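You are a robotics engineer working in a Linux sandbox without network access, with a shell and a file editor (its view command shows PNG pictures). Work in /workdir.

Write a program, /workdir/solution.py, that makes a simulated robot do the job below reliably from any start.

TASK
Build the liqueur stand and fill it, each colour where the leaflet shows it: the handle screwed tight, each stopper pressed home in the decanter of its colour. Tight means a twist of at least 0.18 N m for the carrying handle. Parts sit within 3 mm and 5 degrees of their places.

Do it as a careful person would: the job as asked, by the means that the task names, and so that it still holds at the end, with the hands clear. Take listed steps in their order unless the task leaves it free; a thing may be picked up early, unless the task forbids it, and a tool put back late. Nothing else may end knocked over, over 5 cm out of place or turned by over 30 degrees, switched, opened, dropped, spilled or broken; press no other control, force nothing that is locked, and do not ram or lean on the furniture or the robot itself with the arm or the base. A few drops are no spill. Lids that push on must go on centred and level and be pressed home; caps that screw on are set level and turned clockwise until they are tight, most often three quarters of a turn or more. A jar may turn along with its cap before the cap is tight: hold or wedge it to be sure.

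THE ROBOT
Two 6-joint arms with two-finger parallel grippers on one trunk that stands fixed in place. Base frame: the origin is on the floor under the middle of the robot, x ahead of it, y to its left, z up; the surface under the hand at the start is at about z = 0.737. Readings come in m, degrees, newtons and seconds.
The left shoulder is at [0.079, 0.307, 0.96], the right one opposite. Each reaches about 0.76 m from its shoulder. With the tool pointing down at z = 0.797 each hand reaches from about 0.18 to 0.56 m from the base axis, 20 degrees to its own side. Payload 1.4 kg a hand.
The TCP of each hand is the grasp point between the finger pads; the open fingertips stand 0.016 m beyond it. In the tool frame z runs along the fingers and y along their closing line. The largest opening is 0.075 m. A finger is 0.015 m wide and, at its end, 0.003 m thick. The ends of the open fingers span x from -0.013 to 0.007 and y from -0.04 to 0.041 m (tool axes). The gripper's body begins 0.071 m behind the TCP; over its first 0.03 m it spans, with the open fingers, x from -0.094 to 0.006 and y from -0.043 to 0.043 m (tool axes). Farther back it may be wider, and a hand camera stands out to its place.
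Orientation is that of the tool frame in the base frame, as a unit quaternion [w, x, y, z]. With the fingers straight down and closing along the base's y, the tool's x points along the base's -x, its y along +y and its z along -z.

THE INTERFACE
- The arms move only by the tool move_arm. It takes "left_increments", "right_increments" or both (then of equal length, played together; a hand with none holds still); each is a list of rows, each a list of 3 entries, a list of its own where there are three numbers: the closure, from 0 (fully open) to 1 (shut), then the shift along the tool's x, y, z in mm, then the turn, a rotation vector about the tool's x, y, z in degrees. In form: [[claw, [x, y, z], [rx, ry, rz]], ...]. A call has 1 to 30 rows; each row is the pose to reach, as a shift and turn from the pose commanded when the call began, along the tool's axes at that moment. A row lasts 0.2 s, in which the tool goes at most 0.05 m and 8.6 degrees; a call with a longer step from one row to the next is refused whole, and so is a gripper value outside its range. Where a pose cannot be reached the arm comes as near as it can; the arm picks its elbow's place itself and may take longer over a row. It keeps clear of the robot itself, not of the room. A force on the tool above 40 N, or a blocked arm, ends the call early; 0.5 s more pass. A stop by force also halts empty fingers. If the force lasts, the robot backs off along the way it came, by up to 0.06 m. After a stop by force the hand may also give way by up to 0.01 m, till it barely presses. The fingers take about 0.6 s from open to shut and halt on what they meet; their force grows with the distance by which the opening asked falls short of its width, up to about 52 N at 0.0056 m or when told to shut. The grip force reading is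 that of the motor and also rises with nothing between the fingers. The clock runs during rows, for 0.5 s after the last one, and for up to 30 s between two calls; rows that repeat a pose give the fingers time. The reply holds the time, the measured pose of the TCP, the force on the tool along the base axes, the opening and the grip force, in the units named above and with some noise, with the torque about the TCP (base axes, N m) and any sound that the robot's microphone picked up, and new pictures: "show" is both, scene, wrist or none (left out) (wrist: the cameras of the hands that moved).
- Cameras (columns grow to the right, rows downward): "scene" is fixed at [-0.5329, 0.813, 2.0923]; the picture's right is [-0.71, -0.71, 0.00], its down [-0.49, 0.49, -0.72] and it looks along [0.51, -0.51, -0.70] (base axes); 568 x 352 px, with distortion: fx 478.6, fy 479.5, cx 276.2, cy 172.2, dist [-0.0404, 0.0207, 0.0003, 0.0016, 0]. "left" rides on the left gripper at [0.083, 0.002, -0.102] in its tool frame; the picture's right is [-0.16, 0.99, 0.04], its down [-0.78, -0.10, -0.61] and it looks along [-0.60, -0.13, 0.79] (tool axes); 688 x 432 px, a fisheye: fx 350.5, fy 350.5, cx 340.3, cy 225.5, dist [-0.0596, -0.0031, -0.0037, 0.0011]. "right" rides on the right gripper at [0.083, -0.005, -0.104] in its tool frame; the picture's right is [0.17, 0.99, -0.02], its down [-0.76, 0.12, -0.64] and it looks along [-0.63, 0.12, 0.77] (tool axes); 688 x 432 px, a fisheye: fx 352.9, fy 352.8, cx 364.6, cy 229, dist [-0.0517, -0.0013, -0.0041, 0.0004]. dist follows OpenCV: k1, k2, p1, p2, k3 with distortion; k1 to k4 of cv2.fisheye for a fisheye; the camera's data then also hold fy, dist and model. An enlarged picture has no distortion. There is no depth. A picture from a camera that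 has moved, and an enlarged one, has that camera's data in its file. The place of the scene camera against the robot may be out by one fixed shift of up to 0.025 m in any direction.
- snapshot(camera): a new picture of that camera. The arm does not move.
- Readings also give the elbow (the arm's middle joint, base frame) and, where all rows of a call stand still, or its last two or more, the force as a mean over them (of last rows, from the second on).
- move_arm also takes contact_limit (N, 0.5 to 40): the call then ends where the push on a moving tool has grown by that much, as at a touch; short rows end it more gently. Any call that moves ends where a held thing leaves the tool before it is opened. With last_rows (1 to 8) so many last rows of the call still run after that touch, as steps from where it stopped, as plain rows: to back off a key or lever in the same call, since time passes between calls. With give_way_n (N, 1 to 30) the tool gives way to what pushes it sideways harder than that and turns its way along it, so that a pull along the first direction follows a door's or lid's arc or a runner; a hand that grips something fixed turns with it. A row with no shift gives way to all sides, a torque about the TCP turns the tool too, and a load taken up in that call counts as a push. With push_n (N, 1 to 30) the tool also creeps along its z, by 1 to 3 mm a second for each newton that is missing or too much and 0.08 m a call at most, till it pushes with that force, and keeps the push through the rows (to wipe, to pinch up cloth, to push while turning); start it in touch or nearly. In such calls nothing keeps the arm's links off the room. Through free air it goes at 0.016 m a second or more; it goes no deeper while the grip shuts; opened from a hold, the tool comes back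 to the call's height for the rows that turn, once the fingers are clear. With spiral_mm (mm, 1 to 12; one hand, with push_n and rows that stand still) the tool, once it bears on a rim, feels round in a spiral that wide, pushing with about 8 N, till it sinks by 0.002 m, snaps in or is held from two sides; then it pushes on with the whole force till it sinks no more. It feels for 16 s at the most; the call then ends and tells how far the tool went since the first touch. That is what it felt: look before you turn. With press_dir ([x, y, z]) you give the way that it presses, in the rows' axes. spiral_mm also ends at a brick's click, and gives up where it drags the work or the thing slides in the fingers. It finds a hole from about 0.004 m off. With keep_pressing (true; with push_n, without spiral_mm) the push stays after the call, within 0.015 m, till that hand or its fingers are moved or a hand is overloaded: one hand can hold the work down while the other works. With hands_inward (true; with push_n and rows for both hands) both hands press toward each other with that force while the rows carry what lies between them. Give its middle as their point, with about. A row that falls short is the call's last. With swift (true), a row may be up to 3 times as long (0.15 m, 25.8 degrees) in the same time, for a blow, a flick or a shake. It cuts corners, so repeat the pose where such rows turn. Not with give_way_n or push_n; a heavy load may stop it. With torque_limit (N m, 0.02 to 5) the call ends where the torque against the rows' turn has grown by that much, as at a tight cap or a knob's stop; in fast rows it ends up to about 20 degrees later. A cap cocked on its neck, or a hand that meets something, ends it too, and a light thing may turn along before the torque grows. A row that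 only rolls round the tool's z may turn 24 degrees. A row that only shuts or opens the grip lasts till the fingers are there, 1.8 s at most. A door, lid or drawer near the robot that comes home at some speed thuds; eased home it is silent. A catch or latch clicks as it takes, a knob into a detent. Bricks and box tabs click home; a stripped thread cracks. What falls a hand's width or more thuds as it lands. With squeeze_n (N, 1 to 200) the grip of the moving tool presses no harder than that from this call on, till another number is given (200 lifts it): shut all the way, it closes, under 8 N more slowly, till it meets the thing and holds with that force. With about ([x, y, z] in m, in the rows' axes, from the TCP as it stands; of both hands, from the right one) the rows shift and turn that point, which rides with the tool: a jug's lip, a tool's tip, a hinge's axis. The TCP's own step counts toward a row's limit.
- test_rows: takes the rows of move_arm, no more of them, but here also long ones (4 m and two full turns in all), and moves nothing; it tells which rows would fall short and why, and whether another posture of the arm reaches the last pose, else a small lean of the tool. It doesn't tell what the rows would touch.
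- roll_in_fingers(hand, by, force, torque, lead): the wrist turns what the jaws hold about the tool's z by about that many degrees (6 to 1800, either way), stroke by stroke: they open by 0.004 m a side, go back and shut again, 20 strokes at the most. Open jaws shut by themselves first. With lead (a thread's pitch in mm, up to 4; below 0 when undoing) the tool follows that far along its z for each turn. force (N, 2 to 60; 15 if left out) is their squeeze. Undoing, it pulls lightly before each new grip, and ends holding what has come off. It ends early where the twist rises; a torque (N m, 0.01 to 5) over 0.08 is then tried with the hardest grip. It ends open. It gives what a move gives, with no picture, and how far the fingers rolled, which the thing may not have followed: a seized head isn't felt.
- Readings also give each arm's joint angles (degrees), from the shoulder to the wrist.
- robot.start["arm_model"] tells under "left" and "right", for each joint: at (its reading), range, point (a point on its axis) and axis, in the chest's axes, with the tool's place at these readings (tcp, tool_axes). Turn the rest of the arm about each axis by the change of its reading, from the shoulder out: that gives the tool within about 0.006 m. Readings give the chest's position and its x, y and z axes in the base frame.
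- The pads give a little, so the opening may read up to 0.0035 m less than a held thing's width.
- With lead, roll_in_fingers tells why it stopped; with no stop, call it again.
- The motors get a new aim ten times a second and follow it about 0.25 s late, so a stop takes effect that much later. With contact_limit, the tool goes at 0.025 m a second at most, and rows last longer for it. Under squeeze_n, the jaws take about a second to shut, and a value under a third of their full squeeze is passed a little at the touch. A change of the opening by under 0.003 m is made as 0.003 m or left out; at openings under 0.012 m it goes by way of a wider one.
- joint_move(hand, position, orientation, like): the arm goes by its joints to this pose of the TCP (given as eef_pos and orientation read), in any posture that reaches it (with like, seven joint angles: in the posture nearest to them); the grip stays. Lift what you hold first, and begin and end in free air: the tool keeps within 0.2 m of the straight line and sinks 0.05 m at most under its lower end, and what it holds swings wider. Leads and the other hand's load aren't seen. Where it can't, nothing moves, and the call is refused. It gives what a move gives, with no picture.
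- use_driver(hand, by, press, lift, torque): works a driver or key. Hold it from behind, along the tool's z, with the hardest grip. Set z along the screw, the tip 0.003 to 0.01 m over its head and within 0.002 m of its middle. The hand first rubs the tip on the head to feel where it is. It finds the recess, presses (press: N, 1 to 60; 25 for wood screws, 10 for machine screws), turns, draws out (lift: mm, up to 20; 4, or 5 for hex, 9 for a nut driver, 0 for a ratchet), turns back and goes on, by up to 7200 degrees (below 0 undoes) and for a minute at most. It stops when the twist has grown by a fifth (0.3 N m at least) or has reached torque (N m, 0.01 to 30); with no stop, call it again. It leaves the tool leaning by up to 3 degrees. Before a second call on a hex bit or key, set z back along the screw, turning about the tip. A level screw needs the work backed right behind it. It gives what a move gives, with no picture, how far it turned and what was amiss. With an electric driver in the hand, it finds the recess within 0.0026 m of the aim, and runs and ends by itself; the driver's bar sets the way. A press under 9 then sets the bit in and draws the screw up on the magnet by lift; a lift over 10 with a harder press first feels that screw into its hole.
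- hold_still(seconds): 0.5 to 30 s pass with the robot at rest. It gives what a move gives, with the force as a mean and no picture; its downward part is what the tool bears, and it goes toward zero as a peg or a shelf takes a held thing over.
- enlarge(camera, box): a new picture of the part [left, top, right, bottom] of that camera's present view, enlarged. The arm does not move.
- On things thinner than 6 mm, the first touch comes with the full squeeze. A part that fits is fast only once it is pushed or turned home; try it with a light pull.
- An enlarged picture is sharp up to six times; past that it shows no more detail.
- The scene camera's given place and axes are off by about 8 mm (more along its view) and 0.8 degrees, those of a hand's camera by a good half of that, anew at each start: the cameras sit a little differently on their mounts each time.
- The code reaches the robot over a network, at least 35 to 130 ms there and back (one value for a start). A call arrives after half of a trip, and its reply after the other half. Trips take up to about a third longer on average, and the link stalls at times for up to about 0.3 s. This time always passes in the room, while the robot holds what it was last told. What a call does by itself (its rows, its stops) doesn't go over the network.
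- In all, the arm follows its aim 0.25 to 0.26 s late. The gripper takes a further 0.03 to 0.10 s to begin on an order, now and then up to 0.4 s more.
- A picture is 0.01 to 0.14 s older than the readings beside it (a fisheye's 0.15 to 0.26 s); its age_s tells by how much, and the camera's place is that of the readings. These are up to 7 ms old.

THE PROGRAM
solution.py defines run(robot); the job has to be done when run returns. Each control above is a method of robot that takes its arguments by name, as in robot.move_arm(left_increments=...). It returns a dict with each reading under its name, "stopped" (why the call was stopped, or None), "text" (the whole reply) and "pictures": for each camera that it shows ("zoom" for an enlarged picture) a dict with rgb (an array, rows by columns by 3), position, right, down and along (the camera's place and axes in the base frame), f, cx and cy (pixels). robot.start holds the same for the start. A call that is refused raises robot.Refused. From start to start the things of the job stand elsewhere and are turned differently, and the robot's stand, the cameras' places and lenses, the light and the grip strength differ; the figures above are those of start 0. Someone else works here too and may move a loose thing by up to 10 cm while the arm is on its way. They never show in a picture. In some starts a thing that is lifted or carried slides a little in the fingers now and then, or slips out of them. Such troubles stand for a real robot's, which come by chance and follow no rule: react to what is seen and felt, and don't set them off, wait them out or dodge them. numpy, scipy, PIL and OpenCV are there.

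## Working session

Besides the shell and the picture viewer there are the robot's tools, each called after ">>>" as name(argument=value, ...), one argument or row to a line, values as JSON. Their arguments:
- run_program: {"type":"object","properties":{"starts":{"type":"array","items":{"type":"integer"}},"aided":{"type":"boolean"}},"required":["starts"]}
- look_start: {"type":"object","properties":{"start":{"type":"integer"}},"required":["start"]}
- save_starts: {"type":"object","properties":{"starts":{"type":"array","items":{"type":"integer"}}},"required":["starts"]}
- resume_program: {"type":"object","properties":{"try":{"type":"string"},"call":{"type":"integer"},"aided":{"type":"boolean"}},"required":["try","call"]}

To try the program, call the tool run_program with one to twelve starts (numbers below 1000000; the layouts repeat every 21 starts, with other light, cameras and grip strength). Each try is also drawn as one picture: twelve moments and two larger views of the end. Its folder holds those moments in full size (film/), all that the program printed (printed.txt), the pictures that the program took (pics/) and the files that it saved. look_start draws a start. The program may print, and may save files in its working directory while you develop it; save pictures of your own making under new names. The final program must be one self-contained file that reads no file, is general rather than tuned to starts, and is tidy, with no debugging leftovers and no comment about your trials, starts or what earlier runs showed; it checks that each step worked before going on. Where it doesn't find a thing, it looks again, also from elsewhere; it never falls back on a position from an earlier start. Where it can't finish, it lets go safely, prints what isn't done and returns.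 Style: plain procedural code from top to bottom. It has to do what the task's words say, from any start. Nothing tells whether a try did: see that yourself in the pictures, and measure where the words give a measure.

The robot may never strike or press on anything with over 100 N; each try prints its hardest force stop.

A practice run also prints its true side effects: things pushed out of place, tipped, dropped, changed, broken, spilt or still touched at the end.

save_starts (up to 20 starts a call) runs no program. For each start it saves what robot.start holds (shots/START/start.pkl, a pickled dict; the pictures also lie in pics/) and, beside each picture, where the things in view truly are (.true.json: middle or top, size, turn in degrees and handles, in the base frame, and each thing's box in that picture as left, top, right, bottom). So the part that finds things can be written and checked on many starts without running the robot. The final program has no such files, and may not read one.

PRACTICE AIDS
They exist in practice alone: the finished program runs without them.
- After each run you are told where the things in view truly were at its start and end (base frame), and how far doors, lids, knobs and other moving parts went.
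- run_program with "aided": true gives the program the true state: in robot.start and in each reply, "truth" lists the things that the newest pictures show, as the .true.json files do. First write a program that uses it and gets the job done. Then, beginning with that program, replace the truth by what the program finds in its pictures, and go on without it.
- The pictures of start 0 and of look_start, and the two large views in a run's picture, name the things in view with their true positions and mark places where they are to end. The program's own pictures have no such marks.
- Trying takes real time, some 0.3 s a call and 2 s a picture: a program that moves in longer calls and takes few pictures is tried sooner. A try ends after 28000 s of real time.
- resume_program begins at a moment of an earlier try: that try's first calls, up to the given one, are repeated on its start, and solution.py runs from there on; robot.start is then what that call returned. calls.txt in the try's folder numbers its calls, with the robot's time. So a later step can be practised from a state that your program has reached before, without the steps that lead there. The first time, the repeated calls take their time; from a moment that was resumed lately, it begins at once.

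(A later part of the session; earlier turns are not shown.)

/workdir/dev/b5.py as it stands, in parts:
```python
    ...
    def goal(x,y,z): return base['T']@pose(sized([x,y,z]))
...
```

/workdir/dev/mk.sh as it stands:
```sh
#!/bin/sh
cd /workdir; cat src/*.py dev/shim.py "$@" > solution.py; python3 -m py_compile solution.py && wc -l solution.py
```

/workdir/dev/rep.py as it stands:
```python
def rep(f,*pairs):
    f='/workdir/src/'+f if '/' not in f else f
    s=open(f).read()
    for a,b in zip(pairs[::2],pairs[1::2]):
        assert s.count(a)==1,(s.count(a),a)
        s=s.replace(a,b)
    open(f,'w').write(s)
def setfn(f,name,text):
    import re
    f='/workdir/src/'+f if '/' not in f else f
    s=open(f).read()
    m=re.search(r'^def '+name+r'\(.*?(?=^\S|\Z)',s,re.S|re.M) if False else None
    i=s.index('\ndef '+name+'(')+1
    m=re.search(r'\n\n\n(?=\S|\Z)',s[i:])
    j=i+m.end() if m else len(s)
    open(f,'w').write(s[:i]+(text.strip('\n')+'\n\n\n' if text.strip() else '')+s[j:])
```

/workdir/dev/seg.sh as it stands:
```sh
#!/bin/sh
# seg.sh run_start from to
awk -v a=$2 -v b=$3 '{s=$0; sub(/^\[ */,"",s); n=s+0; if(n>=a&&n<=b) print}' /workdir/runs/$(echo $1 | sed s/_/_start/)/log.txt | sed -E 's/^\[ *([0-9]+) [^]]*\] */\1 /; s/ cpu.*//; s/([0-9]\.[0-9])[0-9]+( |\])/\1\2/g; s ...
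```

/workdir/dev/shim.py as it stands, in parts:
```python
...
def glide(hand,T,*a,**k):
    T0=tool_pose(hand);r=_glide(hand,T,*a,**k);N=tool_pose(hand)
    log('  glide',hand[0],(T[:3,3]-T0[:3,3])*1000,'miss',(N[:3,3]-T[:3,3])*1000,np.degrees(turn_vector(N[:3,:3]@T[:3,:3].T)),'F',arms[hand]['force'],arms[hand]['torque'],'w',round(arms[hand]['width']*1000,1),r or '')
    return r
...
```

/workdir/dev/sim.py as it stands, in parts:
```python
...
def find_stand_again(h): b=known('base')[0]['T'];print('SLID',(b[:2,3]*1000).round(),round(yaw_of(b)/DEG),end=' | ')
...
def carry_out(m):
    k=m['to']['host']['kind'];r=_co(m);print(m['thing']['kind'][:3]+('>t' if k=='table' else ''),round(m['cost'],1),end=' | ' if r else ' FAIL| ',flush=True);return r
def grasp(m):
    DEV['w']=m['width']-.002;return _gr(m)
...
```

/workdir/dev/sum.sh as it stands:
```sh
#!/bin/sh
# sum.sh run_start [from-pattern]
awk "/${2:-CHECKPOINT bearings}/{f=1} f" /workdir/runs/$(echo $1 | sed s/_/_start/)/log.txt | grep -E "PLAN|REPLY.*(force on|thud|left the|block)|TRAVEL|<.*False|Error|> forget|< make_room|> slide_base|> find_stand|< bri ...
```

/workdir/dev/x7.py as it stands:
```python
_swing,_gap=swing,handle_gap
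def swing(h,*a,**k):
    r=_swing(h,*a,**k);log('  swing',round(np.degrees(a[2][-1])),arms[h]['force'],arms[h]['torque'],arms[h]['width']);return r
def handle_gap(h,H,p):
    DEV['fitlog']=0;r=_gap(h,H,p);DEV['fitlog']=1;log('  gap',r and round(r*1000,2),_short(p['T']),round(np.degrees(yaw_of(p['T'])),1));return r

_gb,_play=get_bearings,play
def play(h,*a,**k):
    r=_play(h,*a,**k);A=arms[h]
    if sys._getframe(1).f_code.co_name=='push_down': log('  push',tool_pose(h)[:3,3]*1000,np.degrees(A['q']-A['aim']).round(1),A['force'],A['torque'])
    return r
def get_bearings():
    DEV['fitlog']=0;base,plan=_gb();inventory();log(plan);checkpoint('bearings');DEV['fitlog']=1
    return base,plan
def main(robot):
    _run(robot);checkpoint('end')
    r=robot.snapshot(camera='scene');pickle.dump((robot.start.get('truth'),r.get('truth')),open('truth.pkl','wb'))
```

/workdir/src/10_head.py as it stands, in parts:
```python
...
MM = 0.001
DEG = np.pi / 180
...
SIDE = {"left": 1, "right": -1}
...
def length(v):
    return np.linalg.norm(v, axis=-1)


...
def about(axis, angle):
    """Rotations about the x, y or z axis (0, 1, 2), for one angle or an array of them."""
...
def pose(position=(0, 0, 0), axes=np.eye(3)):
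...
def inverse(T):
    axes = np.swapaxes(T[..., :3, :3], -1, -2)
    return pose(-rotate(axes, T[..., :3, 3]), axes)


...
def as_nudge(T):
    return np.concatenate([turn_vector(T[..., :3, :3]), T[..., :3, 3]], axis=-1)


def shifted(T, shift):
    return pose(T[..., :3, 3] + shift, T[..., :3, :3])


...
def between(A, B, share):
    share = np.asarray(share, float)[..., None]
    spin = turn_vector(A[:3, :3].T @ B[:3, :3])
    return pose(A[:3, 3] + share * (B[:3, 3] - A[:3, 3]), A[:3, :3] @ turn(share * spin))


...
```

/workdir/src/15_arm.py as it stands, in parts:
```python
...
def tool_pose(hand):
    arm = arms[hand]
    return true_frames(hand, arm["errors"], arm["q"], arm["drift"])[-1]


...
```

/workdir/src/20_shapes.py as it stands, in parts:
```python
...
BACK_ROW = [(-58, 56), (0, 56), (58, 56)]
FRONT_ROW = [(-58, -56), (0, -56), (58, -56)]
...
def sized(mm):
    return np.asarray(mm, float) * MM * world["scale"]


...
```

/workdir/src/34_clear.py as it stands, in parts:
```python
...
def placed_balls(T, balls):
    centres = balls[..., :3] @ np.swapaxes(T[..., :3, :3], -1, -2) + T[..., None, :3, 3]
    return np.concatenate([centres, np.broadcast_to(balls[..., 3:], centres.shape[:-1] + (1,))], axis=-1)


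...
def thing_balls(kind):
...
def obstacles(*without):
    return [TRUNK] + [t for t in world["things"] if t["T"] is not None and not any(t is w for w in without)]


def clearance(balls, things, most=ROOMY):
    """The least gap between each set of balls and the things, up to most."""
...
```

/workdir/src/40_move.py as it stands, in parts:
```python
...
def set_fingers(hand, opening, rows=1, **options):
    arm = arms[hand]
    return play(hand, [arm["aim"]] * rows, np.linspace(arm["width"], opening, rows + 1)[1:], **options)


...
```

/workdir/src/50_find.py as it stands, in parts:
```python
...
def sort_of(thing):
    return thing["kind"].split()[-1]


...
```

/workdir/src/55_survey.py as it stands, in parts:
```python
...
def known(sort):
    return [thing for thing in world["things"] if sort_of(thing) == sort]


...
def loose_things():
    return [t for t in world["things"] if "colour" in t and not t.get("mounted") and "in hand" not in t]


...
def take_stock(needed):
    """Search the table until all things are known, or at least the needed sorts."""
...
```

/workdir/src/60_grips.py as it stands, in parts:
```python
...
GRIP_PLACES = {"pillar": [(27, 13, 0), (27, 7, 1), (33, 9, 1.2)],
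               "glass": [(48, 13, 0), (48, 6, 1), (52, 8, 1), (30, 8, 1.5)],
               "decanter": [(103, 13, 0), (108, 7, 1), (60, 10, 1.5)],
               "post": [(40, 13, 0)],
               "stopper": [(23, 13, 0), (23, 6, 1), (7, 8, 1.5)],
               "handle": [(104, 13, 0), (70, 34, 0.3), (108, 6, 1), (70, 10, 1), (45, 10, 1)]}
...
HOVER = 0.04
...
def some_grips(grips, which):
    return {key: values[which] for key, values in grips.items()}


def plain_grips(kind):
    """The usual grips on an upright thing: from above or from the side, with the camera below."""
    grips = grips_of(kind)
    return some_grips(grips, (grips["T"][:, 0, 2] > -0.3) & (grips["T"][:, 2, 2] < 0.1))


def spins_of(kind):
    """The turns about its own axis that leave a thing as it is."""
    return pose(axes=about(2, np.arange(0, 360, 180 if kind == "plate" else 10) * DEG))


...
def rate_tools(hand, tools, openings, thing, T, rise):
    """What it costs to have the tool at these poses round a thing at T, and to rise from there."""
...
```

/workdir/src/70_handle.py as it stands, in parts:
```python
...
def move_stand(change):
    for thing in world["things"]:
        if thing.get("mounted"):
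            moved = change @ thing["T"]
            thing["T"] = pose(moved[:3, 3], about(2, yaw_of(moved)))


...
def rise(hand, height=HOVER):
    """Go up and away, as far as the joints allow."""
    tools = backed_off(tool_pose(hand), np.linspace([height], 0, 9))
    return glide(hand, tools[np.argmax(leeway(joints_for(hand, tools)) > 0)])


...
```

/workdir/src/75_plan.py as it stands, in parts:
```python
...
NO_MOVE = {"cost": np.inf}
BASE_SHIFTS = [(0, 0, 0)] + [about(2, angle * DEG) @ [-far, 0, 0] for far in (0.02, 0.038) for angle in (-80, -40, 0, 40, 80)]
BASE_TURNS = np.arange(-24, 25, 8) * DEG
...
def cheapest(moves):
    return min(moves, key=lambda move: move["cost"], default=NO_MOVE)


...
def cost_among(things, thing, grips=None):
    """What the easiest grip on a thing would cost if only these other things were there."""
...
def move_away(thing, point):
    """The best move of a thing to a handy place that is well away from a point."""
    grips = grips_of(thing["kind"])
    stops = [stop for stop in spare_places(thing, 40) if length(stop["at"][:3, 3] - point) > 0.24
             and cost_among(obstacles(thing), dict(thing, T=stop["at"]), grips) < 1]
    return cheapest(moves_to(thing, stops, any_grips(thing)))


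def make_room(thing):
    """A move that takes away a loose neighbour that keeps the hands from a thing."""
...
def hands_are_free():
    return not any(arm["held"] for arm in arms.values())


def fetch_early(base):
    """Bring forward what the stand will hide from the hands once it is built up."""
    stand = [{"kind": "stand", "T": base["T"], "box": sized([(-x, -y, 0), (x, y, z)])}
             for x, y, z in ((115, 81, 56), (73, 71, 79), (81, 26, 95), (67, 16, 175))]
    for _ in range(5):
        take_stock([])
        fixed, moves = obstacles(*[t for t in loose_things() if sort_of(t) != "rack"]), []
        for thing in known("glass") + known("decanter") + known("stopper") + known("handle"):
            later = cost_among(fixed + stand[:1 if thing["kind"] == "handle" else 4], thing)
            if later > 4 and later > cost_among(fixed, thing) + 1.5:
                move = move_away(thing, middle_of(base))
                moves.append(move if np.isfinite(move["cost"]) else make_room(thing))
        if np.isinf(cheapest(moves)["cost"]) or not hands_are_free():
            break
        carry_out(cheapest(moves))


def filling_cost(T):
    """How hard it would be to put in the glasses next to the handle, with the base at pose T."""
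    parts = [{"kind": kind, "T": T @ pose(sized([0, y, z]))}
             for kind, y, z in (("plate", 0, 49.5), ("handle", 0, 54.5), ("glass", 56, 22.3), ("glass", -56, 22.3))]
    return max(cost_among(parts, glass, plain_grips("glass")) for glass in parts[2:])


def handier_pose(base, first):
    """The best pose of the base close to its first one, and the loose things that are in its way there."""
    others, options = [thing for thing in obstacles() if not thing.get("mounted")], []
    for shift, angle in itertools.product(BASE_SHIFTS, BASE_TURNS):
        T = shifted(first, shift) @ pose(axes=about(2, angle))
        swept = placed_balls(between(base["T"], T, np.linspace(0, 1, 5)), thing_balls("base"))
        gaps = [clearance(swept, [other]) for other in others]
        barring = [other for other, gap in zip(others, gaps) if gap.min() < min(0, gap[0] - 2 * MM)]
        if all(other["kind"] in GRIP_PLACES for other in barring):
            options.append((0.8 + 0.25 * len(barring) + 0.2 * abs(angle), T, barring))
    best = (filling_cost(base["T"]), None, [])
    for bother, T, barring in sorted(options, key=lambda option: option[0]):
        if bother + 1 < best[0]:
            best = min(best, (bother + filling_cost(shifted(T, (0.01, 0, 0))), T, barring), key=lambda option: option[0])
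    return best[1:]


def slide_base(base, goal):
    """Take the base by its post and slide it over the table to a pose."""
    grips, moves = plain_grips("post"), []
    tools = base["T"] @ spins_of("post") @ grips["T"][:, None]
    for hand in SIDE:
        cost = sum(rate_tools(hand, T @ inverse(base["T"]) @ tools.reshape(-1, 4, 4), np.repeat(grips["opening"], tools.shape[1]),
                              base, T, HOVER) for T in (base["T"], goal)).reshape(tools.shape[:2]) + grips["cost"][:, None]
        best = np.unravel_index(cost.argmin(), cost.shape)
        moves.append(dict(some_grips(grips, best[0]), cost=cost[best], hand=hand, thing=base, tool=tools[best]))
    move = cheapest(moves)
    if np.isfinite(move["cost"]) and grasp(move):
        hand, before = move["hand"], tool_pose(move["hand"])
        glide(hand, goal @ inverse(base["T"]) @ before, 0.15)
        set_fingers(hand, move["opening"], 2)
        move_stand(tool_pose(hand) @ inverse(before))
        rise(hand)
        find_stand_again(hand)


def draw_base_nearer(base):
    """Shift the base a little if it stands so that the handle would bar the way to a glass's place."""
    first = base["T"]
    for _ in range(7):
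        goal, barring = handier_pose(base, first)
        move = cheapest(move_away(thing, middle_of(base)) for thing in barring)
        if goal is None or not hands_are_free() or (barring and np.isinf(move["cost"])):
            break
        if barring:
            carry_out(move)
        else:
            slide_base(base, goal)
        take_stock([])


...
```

```bash
cd /workdir/dev; cat > /tmp/e.py <<'E'
from rep import *
for n in('fetch_early','draw_base_nearer'): setfn('75_plan.py',n,'')
setfn('75_plan.py','handier_pose','''def in_the_way(base, goal, things):
    """Those of the things that the base would come up against if it were slid to a pose."""
    swept = placed_balls(between(base["T"], goal, np.linspace(0, 1, 5)), thing_balls("base"))
    gaps = [clearance(swept, [thing]) for thing in things]
    return [thing for thing, gap in zip(things, gaps) if gap.min() < min(0, gap[0] - 2 * MM)]


def handy_pose(base):
    """Where the base should stand: as it does, or shifted a little if the handle would bar the way to a glass."""
    others, options = obstacles(base, *known("pillar")), []
    for shift, angle in itertools.product(BASE_SHIFTS, BASE_TURNS):
        T = shifted(base["T"], shift) @ pose(axes=about(2, angle))
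        barring = in_the_way(base, between(base["T"], T, 1.1), others)
        if all(other["kind"] in GRIP_PLACES for other in barring):
            options.append((0.9 + 0.25 * len(barring) + 0.2 * abs(angle), T))
    best = (filling_cost(base["T"]), base["T"])
    for bother, T in sorted(options, key=lambda option: option[0]):
        cost = bother + filling_cost(T) if bother + 1 < best[0] else np.inf
        if cost < best[0]:
            best = (cost, T)
    return best[1]


def fetch_early(base, goal):
    """Bring forward what is in the base's way, and what the stand will hide from the hands once it is built up."""
    stand = [{"kind": "stand", "T": goal, "box": sized([(-x, -y, 0), (x, y, z)])}
             for x, y, z in ((122, 87, 23), (115, 81, 56), (73, 71, 79), (81, 26, 95), (67, 16, 175))]
    for _ in range(8):
        take_stock([])
        fixed, moves = obstacles(base, *[t for t in loose_things() if sort_of(t) != "rack"]), []
        for thing in known("glass") + known("decanter") + known("stopper") + known("handle"):
            later = cost_among(fixed + stand[:2 if thing["kind"] == "handle" else 5], thing)
            if (later > 3.5 and later > cost_among(fixed + [base], thing) + 1.3) or in_the_way(base, goal, [thing]):
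                move = move_away(thing, goal[:3, 3])
                moves.append(move if np.isfinite(move["cost"]) else make_room(thing))
        if np.isinf(cheapest(moves)["cost"]) or not hands_are_free():
            break
        carry_out(cheapest(moves))
''')
setfn('75_plan.py','filling_cost','''def filling_cost(T):
    """How hard it would be to put in the glasses, with the base at pose T or a little farther."""
    spots = [("plate", (0, 0, 49.5)), ("handle", (0, 0, 54.5))] + [("glass", (*spot, 22.3)) for spot in BACK_ROW + FRONT_ROW]
    parts = [{"kind": kind, "T": shifted(T, (0.005, 0, 0)) @ pose(sized(spot))} for kind, spot in spots]
    middles, grips = parts[3::3], plain_grips("glass")
    return max(cost_among(parts[:2] + middles, glass, grips) for glass in middles)
''')
setfn('75_plan.py','slide_base','''def sliding_grip(base, goal):
    """The best grip on the base's post for sliding it to a pose."""
    grips, moves = plain_grips("post"), []
    for hand, spin in itertools.product(SIDE, spins_of("post")):
        cost = grips["cost"] + sum(rate_tools(hand, T @ spin @ grips["T"], grips["opening"], base, T, HOVER) for T in (base["T"], goal))
        grip = some_grips(grips, cost.argmin())
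        moves.append(dict(grip, cost=cost.min(), hand=hand, thing=base, tool=base["T"] @ spin @ grip["T"]))
    return cheapest(moves)


def slide_base(base, goal):
    """Slide the base over the table by its post until it is seen to stand at a pose."""
    for _ in range(3):
        left = as_nudge(inverse(base["T"]) @ goal) / np.repeat([3 * DEG, 0.012], 3)
        move = NO_MOVE if length(left) < 1 or in_the_way(base, goal, loose_things()) else sliding_grip(base, goal)
        if np.isfinite(move["cost"]) and grasp(move):
            hand, before = move["hand"], tool_pose(move["hand"])
            glide(hand, goal @ inverse(base["T"]) @ before, 0.15)
            move_stand(tool_pose(hand) @ inverse(before))
            set_fingers(hand, move["opening"], 2)
            rise(hand)
            find_stand_again(hand)
''')
rep('90_run.py','''    draw_base_nearer(base)
    fetch_early(base)
''','''    slide_base(base, handy)
''','''    fetch_early(base)
''','''    handy = handy_pose(base)
    fetch_early(base, handy)
''')
E
PYTHONPATH=.:$PYTHONPATH python3 /tmp/e.py; ./mk.sh dev/x7.py; (OMP_NUM_THREADS=1 timeout 550 python3 sim.py 024_109 > /tmp/s1.txt 2>&1 &  OMP_NUM_THREADS=1 timeout 550 python3 sim.py 024_121  > /tmp/s2.txt 2>&1; wait); cat /tmp/s1.txt /tmp/s2.txt | tail -20
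```

```text
2346 solution.py
024_109 gla>t 2.6 | pil 1.5 | pil 1.4 | pil 1.0 | pil 1.5 | SLID [582. -12.] -108 | pla 2.4 | han>t 7.3 | han 1.1 | gla 1.2 | gla 1.3 | gla 1.1 | gla 1.5 | gla 3.1 | gla 1.5 | dec 1.2 | dec 0.5 | sto 1.3 | sto 2.1 | The stand is built and filled.
clock 755 cpu 26 /tmp/sim6554
024_121 sto>t 10.2 | pil 1.3 | pil 1.1 | pil 0.9 | pil 1.4 | SLID [540. -63.] 100 | pla 1.2 | han 1.5 | gla 1.0 | gla 1.4 | gla 1.5 | gla 3.6 | gla 1.1 | gla 1.3 | dec 0.5 | dec 0.5 | sto 1.6 | sto 1.3 | The stand is built and filled.
clock 681 cpu 27 /tmp/sim6553
```

```bash
cd /workdir/dev; python3 - <<'E'
from rep import *
setfn('75_plan.py','filling_cost','''def filling_cost(T):
    """How hard it would be to put in the glasses next to the handle, with the base at pose T."""
    parts = [{"kind": kind, "T": shifted(T, (0.005, 0, 0)) @ pose(sized([0, y, z]))}
             for kind, y, z in (("plate", 0, 49.5), ("handle", 0, 54.5), ("glass", 56, 22.3), ("glass", -56, 22.3))]
    return max(cost_among(parts, glass, plain_grips("glass")) for glass in parts[2:])
''')
E
./mk.sh dev/x7.py; df -h /workdir | tail -1
```

```text
2345 solution.py
/dev/vda        252G  5.6G   76G   7% /
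```

>>> run_program(
  starts=[126,127,130,133,139,143,128,137],
  aided=true,
)

```text
start 126: the program ran to its end; ended at 1318 s after 874 calls; force stops 0; side effects: none; picture: runs/025_start126/film.png
truly, at the start (base frame, m): liqueur stand base middle [0.467, -0.036, 0.771], turned -89.0 degrees; brass pillar middle [0.402, 0.407, 0.761], turned -72.0 degrees; brass pillar middle [0.289, 0.084, 0.761], turned 51.0 degrees; brass pillar middle [0.328, 0.021, 0.761], turned -171.0 degrees; brass pillar middle [0.307, -0.105, 0.761], turned -133.0 degrees; gallery plate middle [0.509, 0.263, 0.76], turned 103.0 degrees; opaline glass middle [0.408, -0.342, 0.765], turned 113.0 degrees; opaline glass middle [0.365, -0.295, 0.765], turned 34.0 degrees; opaline glass middle [0.621, -0.451, 0.765], turned -155.0 degrees; opaline glass middle [0.332, -0.371, 0.765], turned -56.0 degrees; opaline glass middle [0.614, -0.141, 0.765], turned 146.0 degrees; opaline glass middle [0.32, -0.063, 0.765], turned -49.0 degrees; opaline decanter middle [0.699, -0.434, 0.796], turned 141.0 degrees; opaline decanter middle [0.598, -0.034, 0.796], turned 175.0 degrees; carrying handle middle [0.571, -0.555, 0.753], turned -87.0 degrees; stopper middle [0.283, 0.41, 0.75], turned -74.0 degrees
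truly, at the end (base frame, m): liqueur stand base middle [0.466, -0.035, 0.771], turned -90.0 degrees; brass pillar middle [0.534, 0.067, 0.772], turned 54.0 degrees; brass pillar middle [0.398, 0.067, 0.772], turned -23.0 degrees; brass pillar middle [0.535, -0.138, 0.772], turned -15.0 degrees; brass pillar middle [0.399, -0.138, 0.772], turned 6.0 degrees; gallery plate middle [0.467, -0.035, 0.789], turned 91.0 degrees; opaline glass middle [0.523, -0.035, 0.788], turned 125.0 degrees; opaline glass middle [0.523, 0.024, 0.788], turned 109.0 degrees; opaline glass middle [0.523, -0.092, 0.788], turned -79.0 degrees; opaline glass middle [0.411, 0.023, 0.788], turned 89.0 degrees; opaline glass middle [0.413, -0.093, 0.788], turned 113.0 degrees; opaline glass middle [0.412, -0.036, 0.788], turned 105.0 degrees; opaline decanter middle [0.466, 0.021, 0.819], turned 115.0 degrees; opaline decanter middle [0.467, -0.09, 0.819], turned -135.0 degrees; carrying handle middle [0.466, -0.035, 0.851], turned -113.0 degrees; stopper middle [0.466, 0.021, 0.882], turned 171.0 degrees
The stand is built and filled.

start 127: the program ran to its end; ended at 1291 s after 885 calls; force stops 0; side effects: none; picture: runs/025_start127/film.png
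truly, at the start (base frame, m): liqueur stand base middle [0.58, 0.045, 0.775], turned -156.0 degrees; brass pillar middle [0.291, 0.52, 0.765], turned -98.0 degrees; brass pillar middle [0.435, 0.209, 0.765], turned 135.0 degrees; brass pillar middle [0.361, 0.528, 0.765], turned -132.0 degrees; brass pillar middle [0.297, 0.376, 0.765], turned 109.0 degrees; gallery plate middle [0.501, 0.4, 0.766], turned 98.0 degrees; opaline glass middle [0.74, -0.205, 0.769], turned 62.0 degrees; opaline glass middle [0.358, -0.072, 0.769], turned -96.0 degrees; opaline glass middle [0.616, -0.157, 0.769], turned 21.0 degrees; opaline glass middle [0.347, 0.002, 0.769], turned 127.0 degrees; opaline glass middle [0.486, -0.115, 0.769], turned 144.0 degrees; opaline glass middle [0.668, -0.181, 0.769], turned -76.0 degrees; opaline decanter middle [0.424, -0.324, 0.801], turned 152.0 degrees; opaline decanter middle [0.525, -0.416, 0.801], turned 17.0 degrees; carrying handle middle [0.466, -0.204, 0.757], turned -156.0 degrees; stopper middle [0.388, 0.16, 0.753], turned -70.0 degrees
truly, at the end (base frame, m): liqueur stand base middle [0.58, 0.045, 0.775], turned -156.0 degrees; brass pillar middle [0.512, -0.063, 0.776], turned -106.0 degrees; brass pillar middle [0.706, 0.024, 0.776], turned 74.0 degrees; brass pillar middle [0.647, 0.152, 0.776], turned 115.0 degrees; brass pillar middle [0.454, 0.065, 0.776], turned -18.0 degrees; gallery plate middle [0.58, 0.045, 0.794], turned 24.0 degrees; opaline glass middle [0.503, 0.074, 0.793], turned 64.0 degrees; opaline glass middle [0.612, 0.121, 0.793], turned -21.0 degrees; opaline glass middle [0.557, 0.099, 0.793], turned 31.0 degrees; opaline glass middle [0.55, -0.032, 0.793], turned 61.0 degrees; opaline glass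 middle [0.604, -0.007, 0.793], turned 150.0 degrees; opaline glass middle [0.66, 0.017, 0.793], turned -51.0 degrees; opaline decanter middle [0.528, 0.023, 0.825], turned 122.0 degrees; opaline decanter middle [0.631, 0.07, 0.825], turned -60.0 degrees; carrying handle middle [0.58, 0.045, 0.858], turned -19.0 degrees; stopper middle [0.528, 0.023, 0.89], turned -144.0 degrees
The stand is built and filled.

start 130: the program ran to its end; ended at 516 s after 309 calls; force stops 0; side effects: liqueur pillar is still touched; picture: runs/025_start130/film.png
truly, at the start (base frame, m): liqueur stand base middle [0.586, -0.057, 0.778], turned -93.0 degrees; brass pillar middle [0.422, 0.436, 0.768], turned 173.0 degrees; brass pillar middle [0.484, 0.103, 0.768], turned -158.0 degrees; brass pillar middle [0.547, 0.374, 0.768], turned -168.0 degrees; brass pillar middle [0.381, 0.166, 0.768], turned 18.0 degrees; gallery plate middle [0.711, 0.291, 0.771], turned 95.0 degrees; opaline glass middle [0.433, -0.193, 0.772], turned -20.0 degrees; opaline glass middle [0.727, 0.018, 0.772], turned 70.0 degrees; opaline glass middle [0.485, -0.383, 0.772], turned 128.0 degrees; opaline glass middle [0.495, -0.229, 0.772], turned -36.0 degrees; opaline glass middle [0.427, 0.022, 0.772], turned 129.0 degrees; opaline glass middle [0.703, -0.501, 0.772], turned -6.0 degrees; opaline decanter middle [0.602, -0.357, 0.802], turned -75.0 degrees; opaline decanter middle [0.524, -0.29, 0.802], turned -99.0 degrees; carrying handle middle [0.752, -0.266, 0.76], turned 90.0 degrees; stopper middle [0.431, 0.069, 0.757], turned -63.0 degrees
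truly, at the end (base frame, m): liqueur stand base middle [0.586, -0.057, 0.778], turned -93.0 degrees; brass pillar middle [0.253, 0.449, 1.086], turned 130.0 degrees; brass pillar middle [0.657, 0.04, 0.779], turned 176.0 degrees; brass pillar middle [0.525, 0.046, 0.779], turned 155.0 degrees; brass pillar middle [0.647, -0.161, 0.779], turned -7.0 degrees; gallery plate middle [0.711, 0.291, 0.771], turned 95.0 degrees; opaline glass middle [0.433, -0.193, 0.772], turned -20.0 degrees; opaline glass middle [0.503, 0.255, 0.772], turned 117.0 degrees; opaline glass middle [0.485, -0.383, 0.772], turned 128.0 degrees; opaline glass middle [0.495, -0.229, 0.772], turned -36.0 degrees; opaline glass middle [0.427, 0.022, 0.772], turned 129.0 degrees; opaline glass middle [0.703, -0.501, 0.772], turned -6.0 degrees; opaline decanter middle [0.602, -0.357, 0.802], turned -75.0 degrees; opaline decanter middle [0.524, -0.29, 0.802], turned -99.0 degrees; carrying handle middle [0.752, -0.266, 0.76], turned 90.0 degrees; stopper middle [0.431, 0.069, 0.757], turned -63.0 degrees
Not done: setting the pillars into the base, and all that follows it.

start 133: the program ran to its end; ended at 527 s after 319 calls; force stops 0; side effects: liqueur gallery is still touched; picture: runs/025_start133/film.png
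truly, at the start (base frame, m): liqueur stand base middle [0.549, -0.156, 0.78], turned 145.0 degrees; brass pillar middle [0.316, 0.013, 0.77], turned -160.0 degrees; brass pillar middle [0.296, 0.088, 0.77], turned -50.0 degrees; brass pillar middle [0.431, 0.331, 0.77], turned -9.0 degrees; brass pillar middle [0.419, 0.16, 0.77], turned -37.0 degrees; gallery plate middle [0.568, 0.16, 0.768], turned 101.0 degrees; opaline glass middle [0.363, -0.388, 0.774], turned -58.0 degrees; opaline glass middle [0.486, -0.373, 0.774], turned -79.0 degrees; opaline glass middle [0.586, -0.471, 0.774], turned 157.0 degrees; opaline glass middle [0.729, -0.424, 0.774], turned -84.0 degrees; opaline glass middle [0.67, -0.421, 0.774], turned 102.0 degrees; opaline glass middle [0.378, -0.262, 0.774], turned 118.0 degrees; opaline decanter middle [0.543, -0.357, 0.806], turned 128.0 degrees; opaline decanter middle [0.404, -0.582, 0.806], turned -106.0 degrees; carrying handle middle [0.547, -0.564, 0.762], turned 117.0 degrees; stopper middle [0.296, 0.268, 0.758], turned 97.0 degrees
truly, at the end (base frame, m): liqueur stand base middle [0.549, -0.156, 0.78], turned 145.0 degrees; brass pillar middle [0.596, -0.273, 0.781], turned -160.0 degrees; brass pillar middle [0.676, -0.159, 0.781], turned -122.0 degrees; brass pillar middle [0.502, -0.039, 0.781], turned 18.0 degrees; brass pillar middle [0.422, -0.154, 0.781], turned -83.0 degrees; gallery plate middle [0.281, 0.454, 1.08], turned 81.0 degrees; opaline glass middle [0.363, -0.388, 0.774], turned -58.0 degrees; opaline glass middle [0.486, -0.373, 0.774], turned -79.0 degrees; opaline glass middle [0.586, -0.471, 0.774], turned 157.0 degrees; opaline glass middle [0.729, -0.424, 0.774], turned -84.0 degrees; opaline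 glass middle [0.67, -0.421, 0.774], turned 102.0 degrees; opaline glass middle [0.378, -0.262, 0.774], turned 118.0 degrees; opaline decanter middle [0.543, -0.357, 0.806], turned 128.0 degrees; opaline decanter middle [0.404, -0.582, 0.806], turned -106.0 degrees; carrying handle middle [0.547, -0.564, 0.762], turned 117.0 degrees; stopper middle [0.296, 0.268, 0.758], turned 97.0 degrees
Not done: laying the plate on the pillars, and all that follows it.

start 139: the program ran to its end; ended at 1266 s after 816 calls; force stops 0; side effects: none; picture: runs/025_start139/film.png
truly, at the start (base frame, m): liqueur stand base middle [0.459, -0.052, 0.779], turned -87.0 degrees; brass pillar middle [0.378, 0.288, 0.769], turned -135.0 degrees; brass pillar middle [0.337, -0.077, 0.769], turned -4.0 degrees; brass pillar middle [0.395, 0.157, 0.769], turned 170.0 degrees; brass pillar middle [0.307, -0.031, 0.769], turned -115.0 degrees; gallery plate middle [0.524, 0.226, 0.767], turned 85.0 degrees; opaline glass middle [0.505, -0.221, 0.773], turned -74.0 degrees; opaline glass middle [0.34, -0.32, 0.773], turned -25.0 degrees; opaline glass middle [0.613, -0.139, 0.773], turned -25.0 degrees; opaline glass middle [0.636, -0.229, 0.773], turned 162.0 degrees; opaline glass middle [0.382, -0.495, 0.773], turned 99.0 degrees; opaline glass middle [0.349, -0.24, 0.773], turned 75.0 degrees; opaline decanter middle [0.681, -0.35, 0.807], turned -149.0 degrees; opaline decanter middle [0.624, 0.003, 0.807], turned -97.0 degrees; carrying handle middle [0.433, -0.356, 0.76], turned 138.0 degrees; stopper middle [0.381, 0.317, 0.755], turned -33.0 degrees
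truly, at the end (base frame, m): liqueur stand base middle [0.459, -0.052, 0.779], turned -87.0 degrees; brass pillar middle [0.38, 0.056, 0.781], turned -168.0 degrees; brass pillar middle [0.391, -0.166, 0.781], turned 88.0 degrees; brass pillar middle [0.527, 0.063, 0.781], turned -25.0 degrees; brass pillar middle [0.538, -0.159, 0.781], turned 32.0 degrees; gallery plate middle [0.459, -0.052, 0.799], turned 93.0 degrees; opaline glass middle [0.517, 0.014, 0.798], turned -118.0 degrees; opaline glass middle [0.52, -0.05, 0.798], turned -17.0 degrees; opaline glass middle [0.523, -0.112, 0.798], turned -29.0 degrees; opaline glass middle [0.396, 0.008, 0.798], turned -126.0 degrees; opaline glass middle [0.4, -0.054, 0.798], turned -177.0 degrees; opaline glass middle [0.402, -0.117, 0.798], turned 9.0 degrees; opaline decanter middle [0.456, 0.006, 0.831], turned -176.0 degrees; opaline decanter middle [0.461, -0.111, 0.831], turned -69.0 degrees; carrying handle middle [0.459, -0.052, 0.866], turned -76.0 degrees; stopper middle [0.456, 0.006, 0.9], turned 53.0 degrees
The stand is built and filled.

start 143: the program ran to its end; ended at 1176 s after 810 calls; force stops 0; side effects: none; picture: runs/025_start143/film.png
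truly, at the start (base frame, m): liqueur stand base middle [0.639, 0.03, 0.764], turned -97.0 degrees; brass pillar middle [0.453, 0.327, 0.756], turned 146.0 degrees; brass pillar middle [0.462, 0.134, 0.756], turned 107.0 degrees; brass pillar middle [0.531, 0.141, 0.756], turned -17.0 degrees; brass pillar middle [0.485, 0.01, 0.756], turned 177.0 degrees; gallery plate middle [0.693, 0.285, 0.756], turned -107.0 degrees; opaline glass middle [0.447, 0.087, 0.759], turned 73.0 degrees; opaline glass middle [0.458, -0.088, 0.759], turned -107.0 degrees; opaline glass middle [0.403, -0.183, 0.759], turned -59.0 degrees; opaline glass middle [0.481, -0.037, 0.759], turned -77.0 degrees; opaline glass middle [0.666, -0.247, 0.759], turned 53.0 degrees; opaline glass middle [0.565, -0.156, 0.759], turned 82.0 degrees; opaline decanter middle [0.747, -0.408, 0.788], turned -9.0 degrees; opaline decanter middle [0.672, -0.16, 0.788], turned 133.0 degrees; carrying handle middle [0.535, -0.365, 0.748], turned -35.0 degrees; stopper middle [0.469, 0.39, 0.744], turned -119.0 degrees
truly, at the end (base frame, m): liqueur stand base middle [0.607, 0.037, 0.764], turned -90.0 degrees; brass pillar middle [0.543, 0.134, 0.766], turned -166.0 degrees; brass pillar middle [0.671, 0.133, 0.766], turned 156.0 degrees; brass pillar middle [0.67, -0.059, 0.766], turned -89.0 degrees; brass pillar middle [0.543, -0.059, 0.766], turned 135.0 degrees; gallery plate middle [0.606, 0.036, 0.782], turned -90.0 degrees; opaline glass middle [0.561, 0.201, 0.759], turned 82.0 degrees; opaline glass middle [0.458, -0.088, 0.759], turned -107.0 degrees; opaline glass middle [0.403, -0.183, 0.759], turned -59.0 degrees; opaline glass middle [0.481, -0.037, 0.759], turned -77.0 degrees; opaline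 glass middle [0.666, -0.247, 0.759], turned 53.0 degrees; opaline glass middle [0.565, -0.156, 0.759], turned 82.0 degrees; opaline decanter middle [0.747, -0.408, 0.788], turned -9.0 degrees; opaline decanter middle [0.672, -0.16, 0.788], turned 133.0 degrees; carrying handle middle [0.607, 0.037, 0.84], turned -42.0 degrees; stopper middle [0.469, 0.39, 0.744], turned -119.0 degrees
Not done: putting each glass in its place, and all that follows it.

start 128: the program ran to its end; ended at 1356 s after 933 calls; force stops 0; side effects: none; picture: runs/025_start128/film.png
truly, at the start (base frame, m): liqueur stand base middle [0.532, -0.204, 0.778], turned -93.0 degrees; brass pillar middle [0.335, -0.034, 0.768], turned -93.0 degrees; brass pillar middle [0.465, 0.188, 0.768], turned -163.0 degrees; brass pillar middle [0.337, 0.029, 0.768], turned -113.0 degrees; brass pillar middle [0.396, 0.23, 0.768], turned -55.0 degrees; gallery plate middle [0.58, 0.101, 0.767], turned -105.0 degrees; opaline glass middle [0.661, -0.248, 0.772], turned -156.0 degrees; opaline glass middle [0.336, -0.661, 0.772], turned -153.0 degrees; opaline glass middle [0.524, -0.498, 0.772], turned 78.0 degrees; opaline glass middle [0.606, -0.455, 0.772], turned 132.0 degrees; opaline glass middle [0.518, -0.429, 0.772], turned 174.0 degrees; opaline glass middle [0.37, -0.291, 0.772], turned 52.0 degrees; opaline decanter middle [0.328, -0.202, 0.804], turned 110.0 degrees; opaline decanter middle [0.605, -0.589, 0.804], turned -80.0 degrees; carrying handle middle [0.477, -0.671, 0.759], turned -148.0 degrees; stopper middle [0.44, -0.025, 0.755], turned -60.0 degrees
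truly, at the end (base frame, m): liqueur stand base middle [0.524, -0.178, 0.778], turned -97.0 degrees; brass pillar middle [0.58, -0.294, 0.779], turned -89.0 degrees; brass pillar middle [0.467, -0.062, 0.779], turned 101.0 degrees; brass pillar middle [0.608, -0.08, 0.779], turned -89.0 degrees; brass pillar middle [0.438, -0.276, 0.779], turned -95.0 degrees; gallery plate middle [0.523, -0.179, 0.798], turned -98.0 degrees; opaline glass middle [0.456, -0.231, 0.796], turned -97.0 degrees; opaline glass middle [0.472, -0.109, 0.796], turned -94.0 degrees; opaline glass middle [0.464, -0.172, 0.796], turned 91.0 degrees; opaline glass middle [0.572, -0.246, 0.796], turned 158.0 degrees; opaline glass middle [0.588, -0.125, 0.796], turned 124.0 degrees; opaline glass middle [0.58, -0.186, 0.796], turned 46.0 degrees; opaline decanter middle [0.514, -0.236, 0.829], turned 73.0 degrees; opaline decanter middle [0.53, -0.122, 0.829], turned -95.0 degrees; carrying handle middle [0.524, -0.178, 0.863], turned 179.0 degrees; stopper middle [0.514, -0.236, 0.895], turned 143.0 degrees
The stand is built and filled.

start 137: the program ran to its end; ended at 1186 s after 853 calls; force stops 0; side effects: none; picture: runs/025_start137/film.png
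truly, at the start (base frame, m): liqueur stand base middle [0.476, 0.33, 0.77], turned 37.0 degrees; brass pillar middle [0.276, 0.537, 0.761], turned 169.0 degrees; brass pillar middle [0.389, 0.588, 0.761], turned 20.0 degrees; brass pillar middle [0.275, 0.603, 0.761], turned -124.0 degrees; brass pillar middle [0.289, 0.488, 0.761], turned 119.0 degrees; gallery plate middle [0.517, 0.701, 0.761], turned 75.0 degrees; opaline glass middle [0.686, -0.041, 0.765], turned 147.0 degrees; opaline glass middle [0.654, 0.013, 0.765], turned -68.0 degrees; opaline glass middle [0.648, 0.113, 0.765], turned 101.0 degrees; opaline glass middle [0.343, -0.065, 0.765], turned -47.0 degrees; opaline glass middle [0.451, -0.081, 0.765], turned -39.0 degrees; opaline glass middle [0.374, 0.163, 0.765], turned -80.0 degrees; opaline decanter middle [0.365, 0.059, 0.796], turned 97.0 degrees; opaline decanter middle [0.59, 0.095, 0.796], turned 165.0 degrees; carrying handle middle [0.405, 0.0, 0.753], turned 2.0 degrees; stopper middle [0.374, 0.689, 0.749], turned -87.0 degrees
truly, at the end (base frame, m): liqueur stand base middle [0.476, 0.329, 0.77], turned 37.0 degrees; brass pillar middle [0.518, 0.445, 0.772], turned 2.0 degrees; brass pillar middle [0.599, 0.336, 0.772], turned -55.0 degrees; brass pillar middle [0.353, 0.322, 0.772], turned 86.0 degrees; brass pillar middle [0.434, 0.214, 0.772], turned -12.0 degrees; gallery plate middle [0.477, 0.329, 0.789], turned 37.0 degrees; opaline glass middle [0.443, 0.374, 0.788], turned 156.0 degrees; opaline glass middle [0.49, 0.41, 0.788], turned -84.0 degrees; opaline glass middle [0.398, 0.339, 0.788], turned -140.0 degrees; opaline glass middle [0.557, 0.32, 0.788], turned -1.0 degrees; opaline glass middle [0.464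, 0.251, 0.788], turned -40.0 degrees; opaline glass middle [0.509, 0.283, 0.788], turned 130.0 degrees; opaline decanter middle [0.432, 0.297, 0.819], turned -63.0 degrees; opaline decanter middle [0.521, 0.361, 0.819], turned -176.0 degrees; carrying handle middle [0.476, 0.329, 0.851], turned -37.0 degrees; stopper middle [0.432, 0.297, 0.882], turned -168.0 degrees
The stand is built and filled.
```

```bash
cd /workdir/dev; for r in 130 133 143; do echo == $r; ./sum.sh 025_$r | cut -c1-110| head -30; done; for r in 126 127 139 128 137; do echo == $r; ./sum.sh 025_$r | grep -v PLAN; done
```

```text
== 130
174 PLAN pillar 1.5 left direct [478.92 106 778] [ 0 0 -0] to [658 46 756]
220 PLAN pillar 1.38 right direct [377.03 166 778] [ 0 0 -0] to [ 652 -153 757]
270 PLAN pillar 1.07 left direct [544.77 381 779] [ 0 -0 -0] to [527 52 755 ]
293 PLAN pillar 9.73 left RELAY table [417.96 448 782] [ 0 -0 -0] to [424 -54 754]
298 < pick False
298 PLAN pillar 11.44 left RELAY table [418.9 445 781] [-0 -0 -0] to [458 -29 754]
307 < lead_in False
307 < bring None
307 < lead_in False
308 < lead_in False
== 133
137 PLAN pillar 1.38 right direct [295.57 92 778 ] [ 0 0 -0] to [ 685 -131 755]
205 PLAN pillar 1.05 right direct [315.97 24 780] [ 0 0 -0] to [ 612 -248 756]
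233 PLAN pillar 1.04 left direct [418.27 348 779] [ 0 -0 -0] to [505 -17 757]
263 PLAN pillar 1.14 left direct [411.04 174 779] [ 0 -0 -0] to [ 433 -137 756]
300 > slide_base base [ 559.17 -134.15 745]
300 PLAN plate 3.03 left direct [536.66 149 770] [ 0 0 -0] to [ 558 -136 795]
317 < lead_in False
317 < bring None
317 < lead_in False
318 < lead_in False
== 143
91 PLAN pillar 1.72 left direct [524.62 139 763] [ 0 0 -0] to [713 116 743]
207 < lead_in False
215 PLAN pillar 1.73 left direct [458.9 138 763] [ 0 -0 -0] to [715 115 742 ]
260 PLAN pillar 1.71 right direct [527.13 135 763] [ 0 0 -0] to [688 -74 744]
384 PLAN pillar 1.23 left direct [451.37 328 765] [ 0 -0 -0] to [588 132 744]
429 PLAN pillar 1.25 right direct [484.4 5 766] [ 0 0 -0] to [566 -62 742]
476 > slide_base base [601.05 28.11 733]
494 > find_stand_again left
513 > find_stand_again left
530 > find_stand_again left
532 PLAN plate 1.0 left direct [689.51 283 760 ] [ 0 -0 -0] to [602 30 781 ]
595 PLAN handle 1.54 right direct [ 568.41 -391 755] [ 0 -0. -0] to [602 29 787]
776 PLAN glass 6.19 left direct [435.31 84 787] [ 0 0 -0] to [659 37 754]
797 > find_stand_again left
800 < lead_in False
808 PLAN glass inf None direct None to [658.49 34.04 754]
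808 < make_room dict
808 < bring None
== 126
256 > slide_base base [459.13 -47.37 739]
820 > forget stopperpink
820 < sits_in False
== 127
262 > slide_base base [575.53 51.14 742]
564 > forget glasspink
564 < pick False
662 < lead_in False
842 > find_stand_again left
== 139
270 > slide_base base [450.32 -49.53 745]
599 > forget glassblue
599 < pick False
713 < pick False
== 128
274 > slide_base base [ 526.92 -166.73 743]
286 > find_stand_again right
298 > find_stand_again right
315 > find_stand_again right
501 > forget glasspink
501 < pick False
827 > forget stopperpink
== 137
249 > slide_base base [476.96 334.59 738]
```

```bash
cd /workdir/dev; ./seg.sh 025_130 270 274 | grep -v " 0.[0-4]/" | head -20; ./seg.sh 025_130 293 309 | cut -c1-130 | head -50; echo; ./seg.sh 025_133 300 319 | cut -c1-130| head -40
```

```text
270 sits_in pillar 0.83/318 d [-1.3 0.7 0.9] [0. 0.0 57.3] foot [650.6 -152.9 10.2]
270 sits_in pillar 0.83/317 d [-0.0 -0.3 1.] [-0.0 0.0 57.3] foot [650.6 -152.9 10.2]
270 < sits_in True
270 < bring pillarbrass
270 > bring pillar dict (dict)
270 > take_stock (pillar)
270 < take_stock True
270 PLAN pillar 1.0 left direct [544.7 381.4 779.0] [0.1 -0.2 -0.9] to [527.9 52.3 755.4]
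270 CHECKPOINT move pillar 270
270 MOVE pillar 1.0 left base [544.7 381.4 779.0] [0.1 -0.2 -0.9] [-0.9 -0.3 -0.] grip [2.0 0. 34.0] 28
270 > pick dict
272 > scan left [0.5 0.3 0.7] 0.16
273 < scan None
274 measure pillar 0.75/376 d [-0.8 0.4 0.2] [0.0 0.0 57.3] foot [544.7 379.9 -0.8]
293 sits_in pillar 0.52/366 d [-0.2 -1.3 0.1] [-0.1 0.0 57.3] foot [527.9 51.6 10.6]
293 sits_in pillar 0.52/366 d [0.2 -1.0 0.6] [-0.1 0.0 57.3] foot [527.9 51.7 10.6]
293 < sits_in True
293 < bring pillarbrass
293 > bring pillar dict ()
293 > take_stock (pillar)
293 < take_stock True
293 PLAN pillar 9.7 left RELAY table [417.9 448.0 782.8] [0.0 -0.6 -0.7] to [424.8 -54.8 754.3]
293 CHECKPOINT move pillar 293
293 MOVE pillar 9.7 left table [417.9 448.0 782.8] [0.0 -0.6 -0.7] [-1. -0.0 0.] grip [7.9 0. 36.6] 28
293 > pick dict
296 > scan left [0.4 0.4 0.7] 0.16
297 < scan None
298 measure pillar 0.85/246 d [-0.1 -1.0 -0.0] [0.0 0.1 57.3] foot [418.0 439.1 0.1]
298 < pick False
298 > take_stock (pillar)
298 < take_stock True
298 PLAN pillar 11.4 left RELAY table [418.9 445.8 781.2] [-0.0 -0.6 -0.7] to [458.2 -29.4 754.3]
298 CHECKPOINT move pillar 298
298 MOVE pillar 11.4 left table [418.9 445.8 781.2] [-0.0 -0.6 -0.7] [-0.9 0.1 0.] grip [6.7 0. 35.0] 28
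298 > pick dict
299 > scan left [0.4 0.4 0.7] 0.16
300 < scan None
301 measure pillar 0.85/248 d [0.1 0.0 -0.0] [0.0 0.1 57.3] foot [418.2 439.1 0.1]
302 glide l [0.1 0.5 -36.4] miss [-0. 0.3 0.4] [-0.1 -0.3 -0.0] F [-1.1 -1.2 1.2] [-0.0 0.0 0.0] w 27.8 
303 measure pillar 0.84/337 d [-0.0 0.2 0.0] [0.0 0.1 57.3] foot [418.1 439.3 0.1]
304 glide l [-0.0 -0.0 -3.4] miss [-0.6 -0.1 -0.] [-0.0 -0.0 -0.0] F [-3.3 -2.8 1.1] [-0.0 0.0 -0.0] w 27.8 
306 glide l [0.1 -0.0 35.] miss [-0.4 -0.4 -3.4] [0.2 -0.1 -0.0] F [1.7 1.8 -2.] [-0.0 -0.0 -0.0] w 14.0 
307 in_hand pillar 0.88/207 d [-0.3 0.0 -0.0] [-0.0 0.0 57.3] foot [417.5 439.0 31.6]
307 < pick True
307 > lead_in left dict
307 < lead_in False
307 > set_aside left
307 > lead_in left dict
307 < lead_in False
307 > lead_in left dict
307 < lead_in False
307 > lead_in left dict
307 < lead_in False
307 > lead_in left dict
307 < lead_in False
307 < set_aside None
307 > take_stock (pillar)
307 < take_stock True
307 < bring None
307 > set_aside left
307 > lead_in left dict
307 < lead_in False
307 > lead_in left dict
307 < lead_in False

300 sits_in pillar 0.85/347 d [-0.5 0.8 2.6] [-0.0 0.3 57.2] foot [431.4 -137.6 12.3]
300 sits_in pillar 0.85/347 d [-0.0 -0.2 1.8] [-0.0 0.3 57.2] foot [431.4 -137.6 12.3]
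300 < sits_in True
300 < bring pillarbrass
300 > slide_base base [559.1 -134.1 745.1]
300 < slide_base None
300 > bring plate dict
300 > take_stock (plate)
300 < take_stock True
300 PLAN plate 3.0 left direct [536.6 149.9 770.1] [0.4 0.6 -0.6] to [558.6 -136.1 795.0]
300 CHECKPOINT move plate 300
300 MOVE plate 3.0 left base [536.6 149.9 770.1] [0.4 0.6 -0.6] [-0.8 0.5 0.] grip [-25.8 34.2 4.0] 52
300 > pick dict
302 > scan left [0.5 0.1 0.7] 0.16
307 < scan None
308 measure plate 0.62/364 d [-0.5 -1.2 -1.3] [0.1 0.0 57.3] foot [563.5 181.7 19.6]
309 glide l [1.9 0.6 -2.6] miss [-0.8 0.6 1.0] [-0.0 -0.0 0.1] F [-2.9 2.3 0.4] [0.0 0.0 0.] w 51.8 
310 glide l [0.8 -0.5 -38.0] miss [1.0 0.4 -0.1] [0.1 -0.3 0.1] F [-0.1 -1.6 1.8] [0.0 -0.0 0.0] w 51.8 
311 measure plate 0.69/390 d [-1.7 0.4 0.1] [0.0 0.0 57.3] foot [561.8 182.1 19.7]
312 glide l [-2.7 -0.0 -2.7] miss [0.1 1.8 -1.3] [0.2 -0.0 0.1] F [3.7 -4.4 -1.7] [0.0 0.0 -0.0] w 51.8 
313 glide l [-0.1 -1.8 1.3] miss [1.6 -0.6 0.2] [-0.4 -0.1 0.2] F [-3.4 3.3 0.2] [0.0 -0.0 -0.0] w 51.8 
314 glide l [-1.6 0.6 -0.2] miss [-0.2 0.4 0.1] [-0.1 0.3 0.2] F [-2.8 3.3 0.7] [0.0 -0.0 -0.0] w 51.8 
316 glide l [-0.1 0.0 40.] miss [-2. -1.3 -4.3] [-0.5 0.7 -0.1] F [-4.4 3.5 -2.3] [-0.0 -0.0 0.0] w 38.5 
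317 in_hand plate 0.10/279 d [0.3 -0.5 -0.4] [0.8 0.7 57.2] foot [559.9 180.1 54.3]
317 in_hand plate 0.31/265 d [-0.6 -1.4 9.0] [-1.1 -2.2 57.2] foot [559.2 179.6 66.6]
317 in_hand plate 0.20/271 d [-1.6 -2.3 5.6] [4.8 7.9 56.5] foot [557. 176.7 54.1]
317 in_hand plate 0.25/263 d [0.2 1.5 3.8] [-4.6 -7.3 56.6] foot [560.3 183. 65.0]
317 in_hand plate 0.22/288 d [-1.4 -1.4 -9.5] [9.5 14.5 54.5] foot [556.0 175.7 34.3]
317 in_hand plate 0.21/260 d [-2.3 -1.7 -1.8] [-7.9 -12.2 55.4] foot [557.8 179.6 64.5]
317 in_hand plate 0.14/283 d [0.8 0.1 2.9] [12.6 21.6 51.5] foot [556.3 173.8 40.7]
317 in_hand plate 0.16/242 d [-0.4 -3.6 6.1] [-13.1 -20.4 51.8] foot [559.2 176.9 79.6]
317 < pick True
317 > lead_in left dict
317 < lead_in False
317 > set_aside left
317 > lead_in left dict
317 < lead_in False
317 > lead_in left dict
317 < lead_in False
317 > lead_in left dict
```

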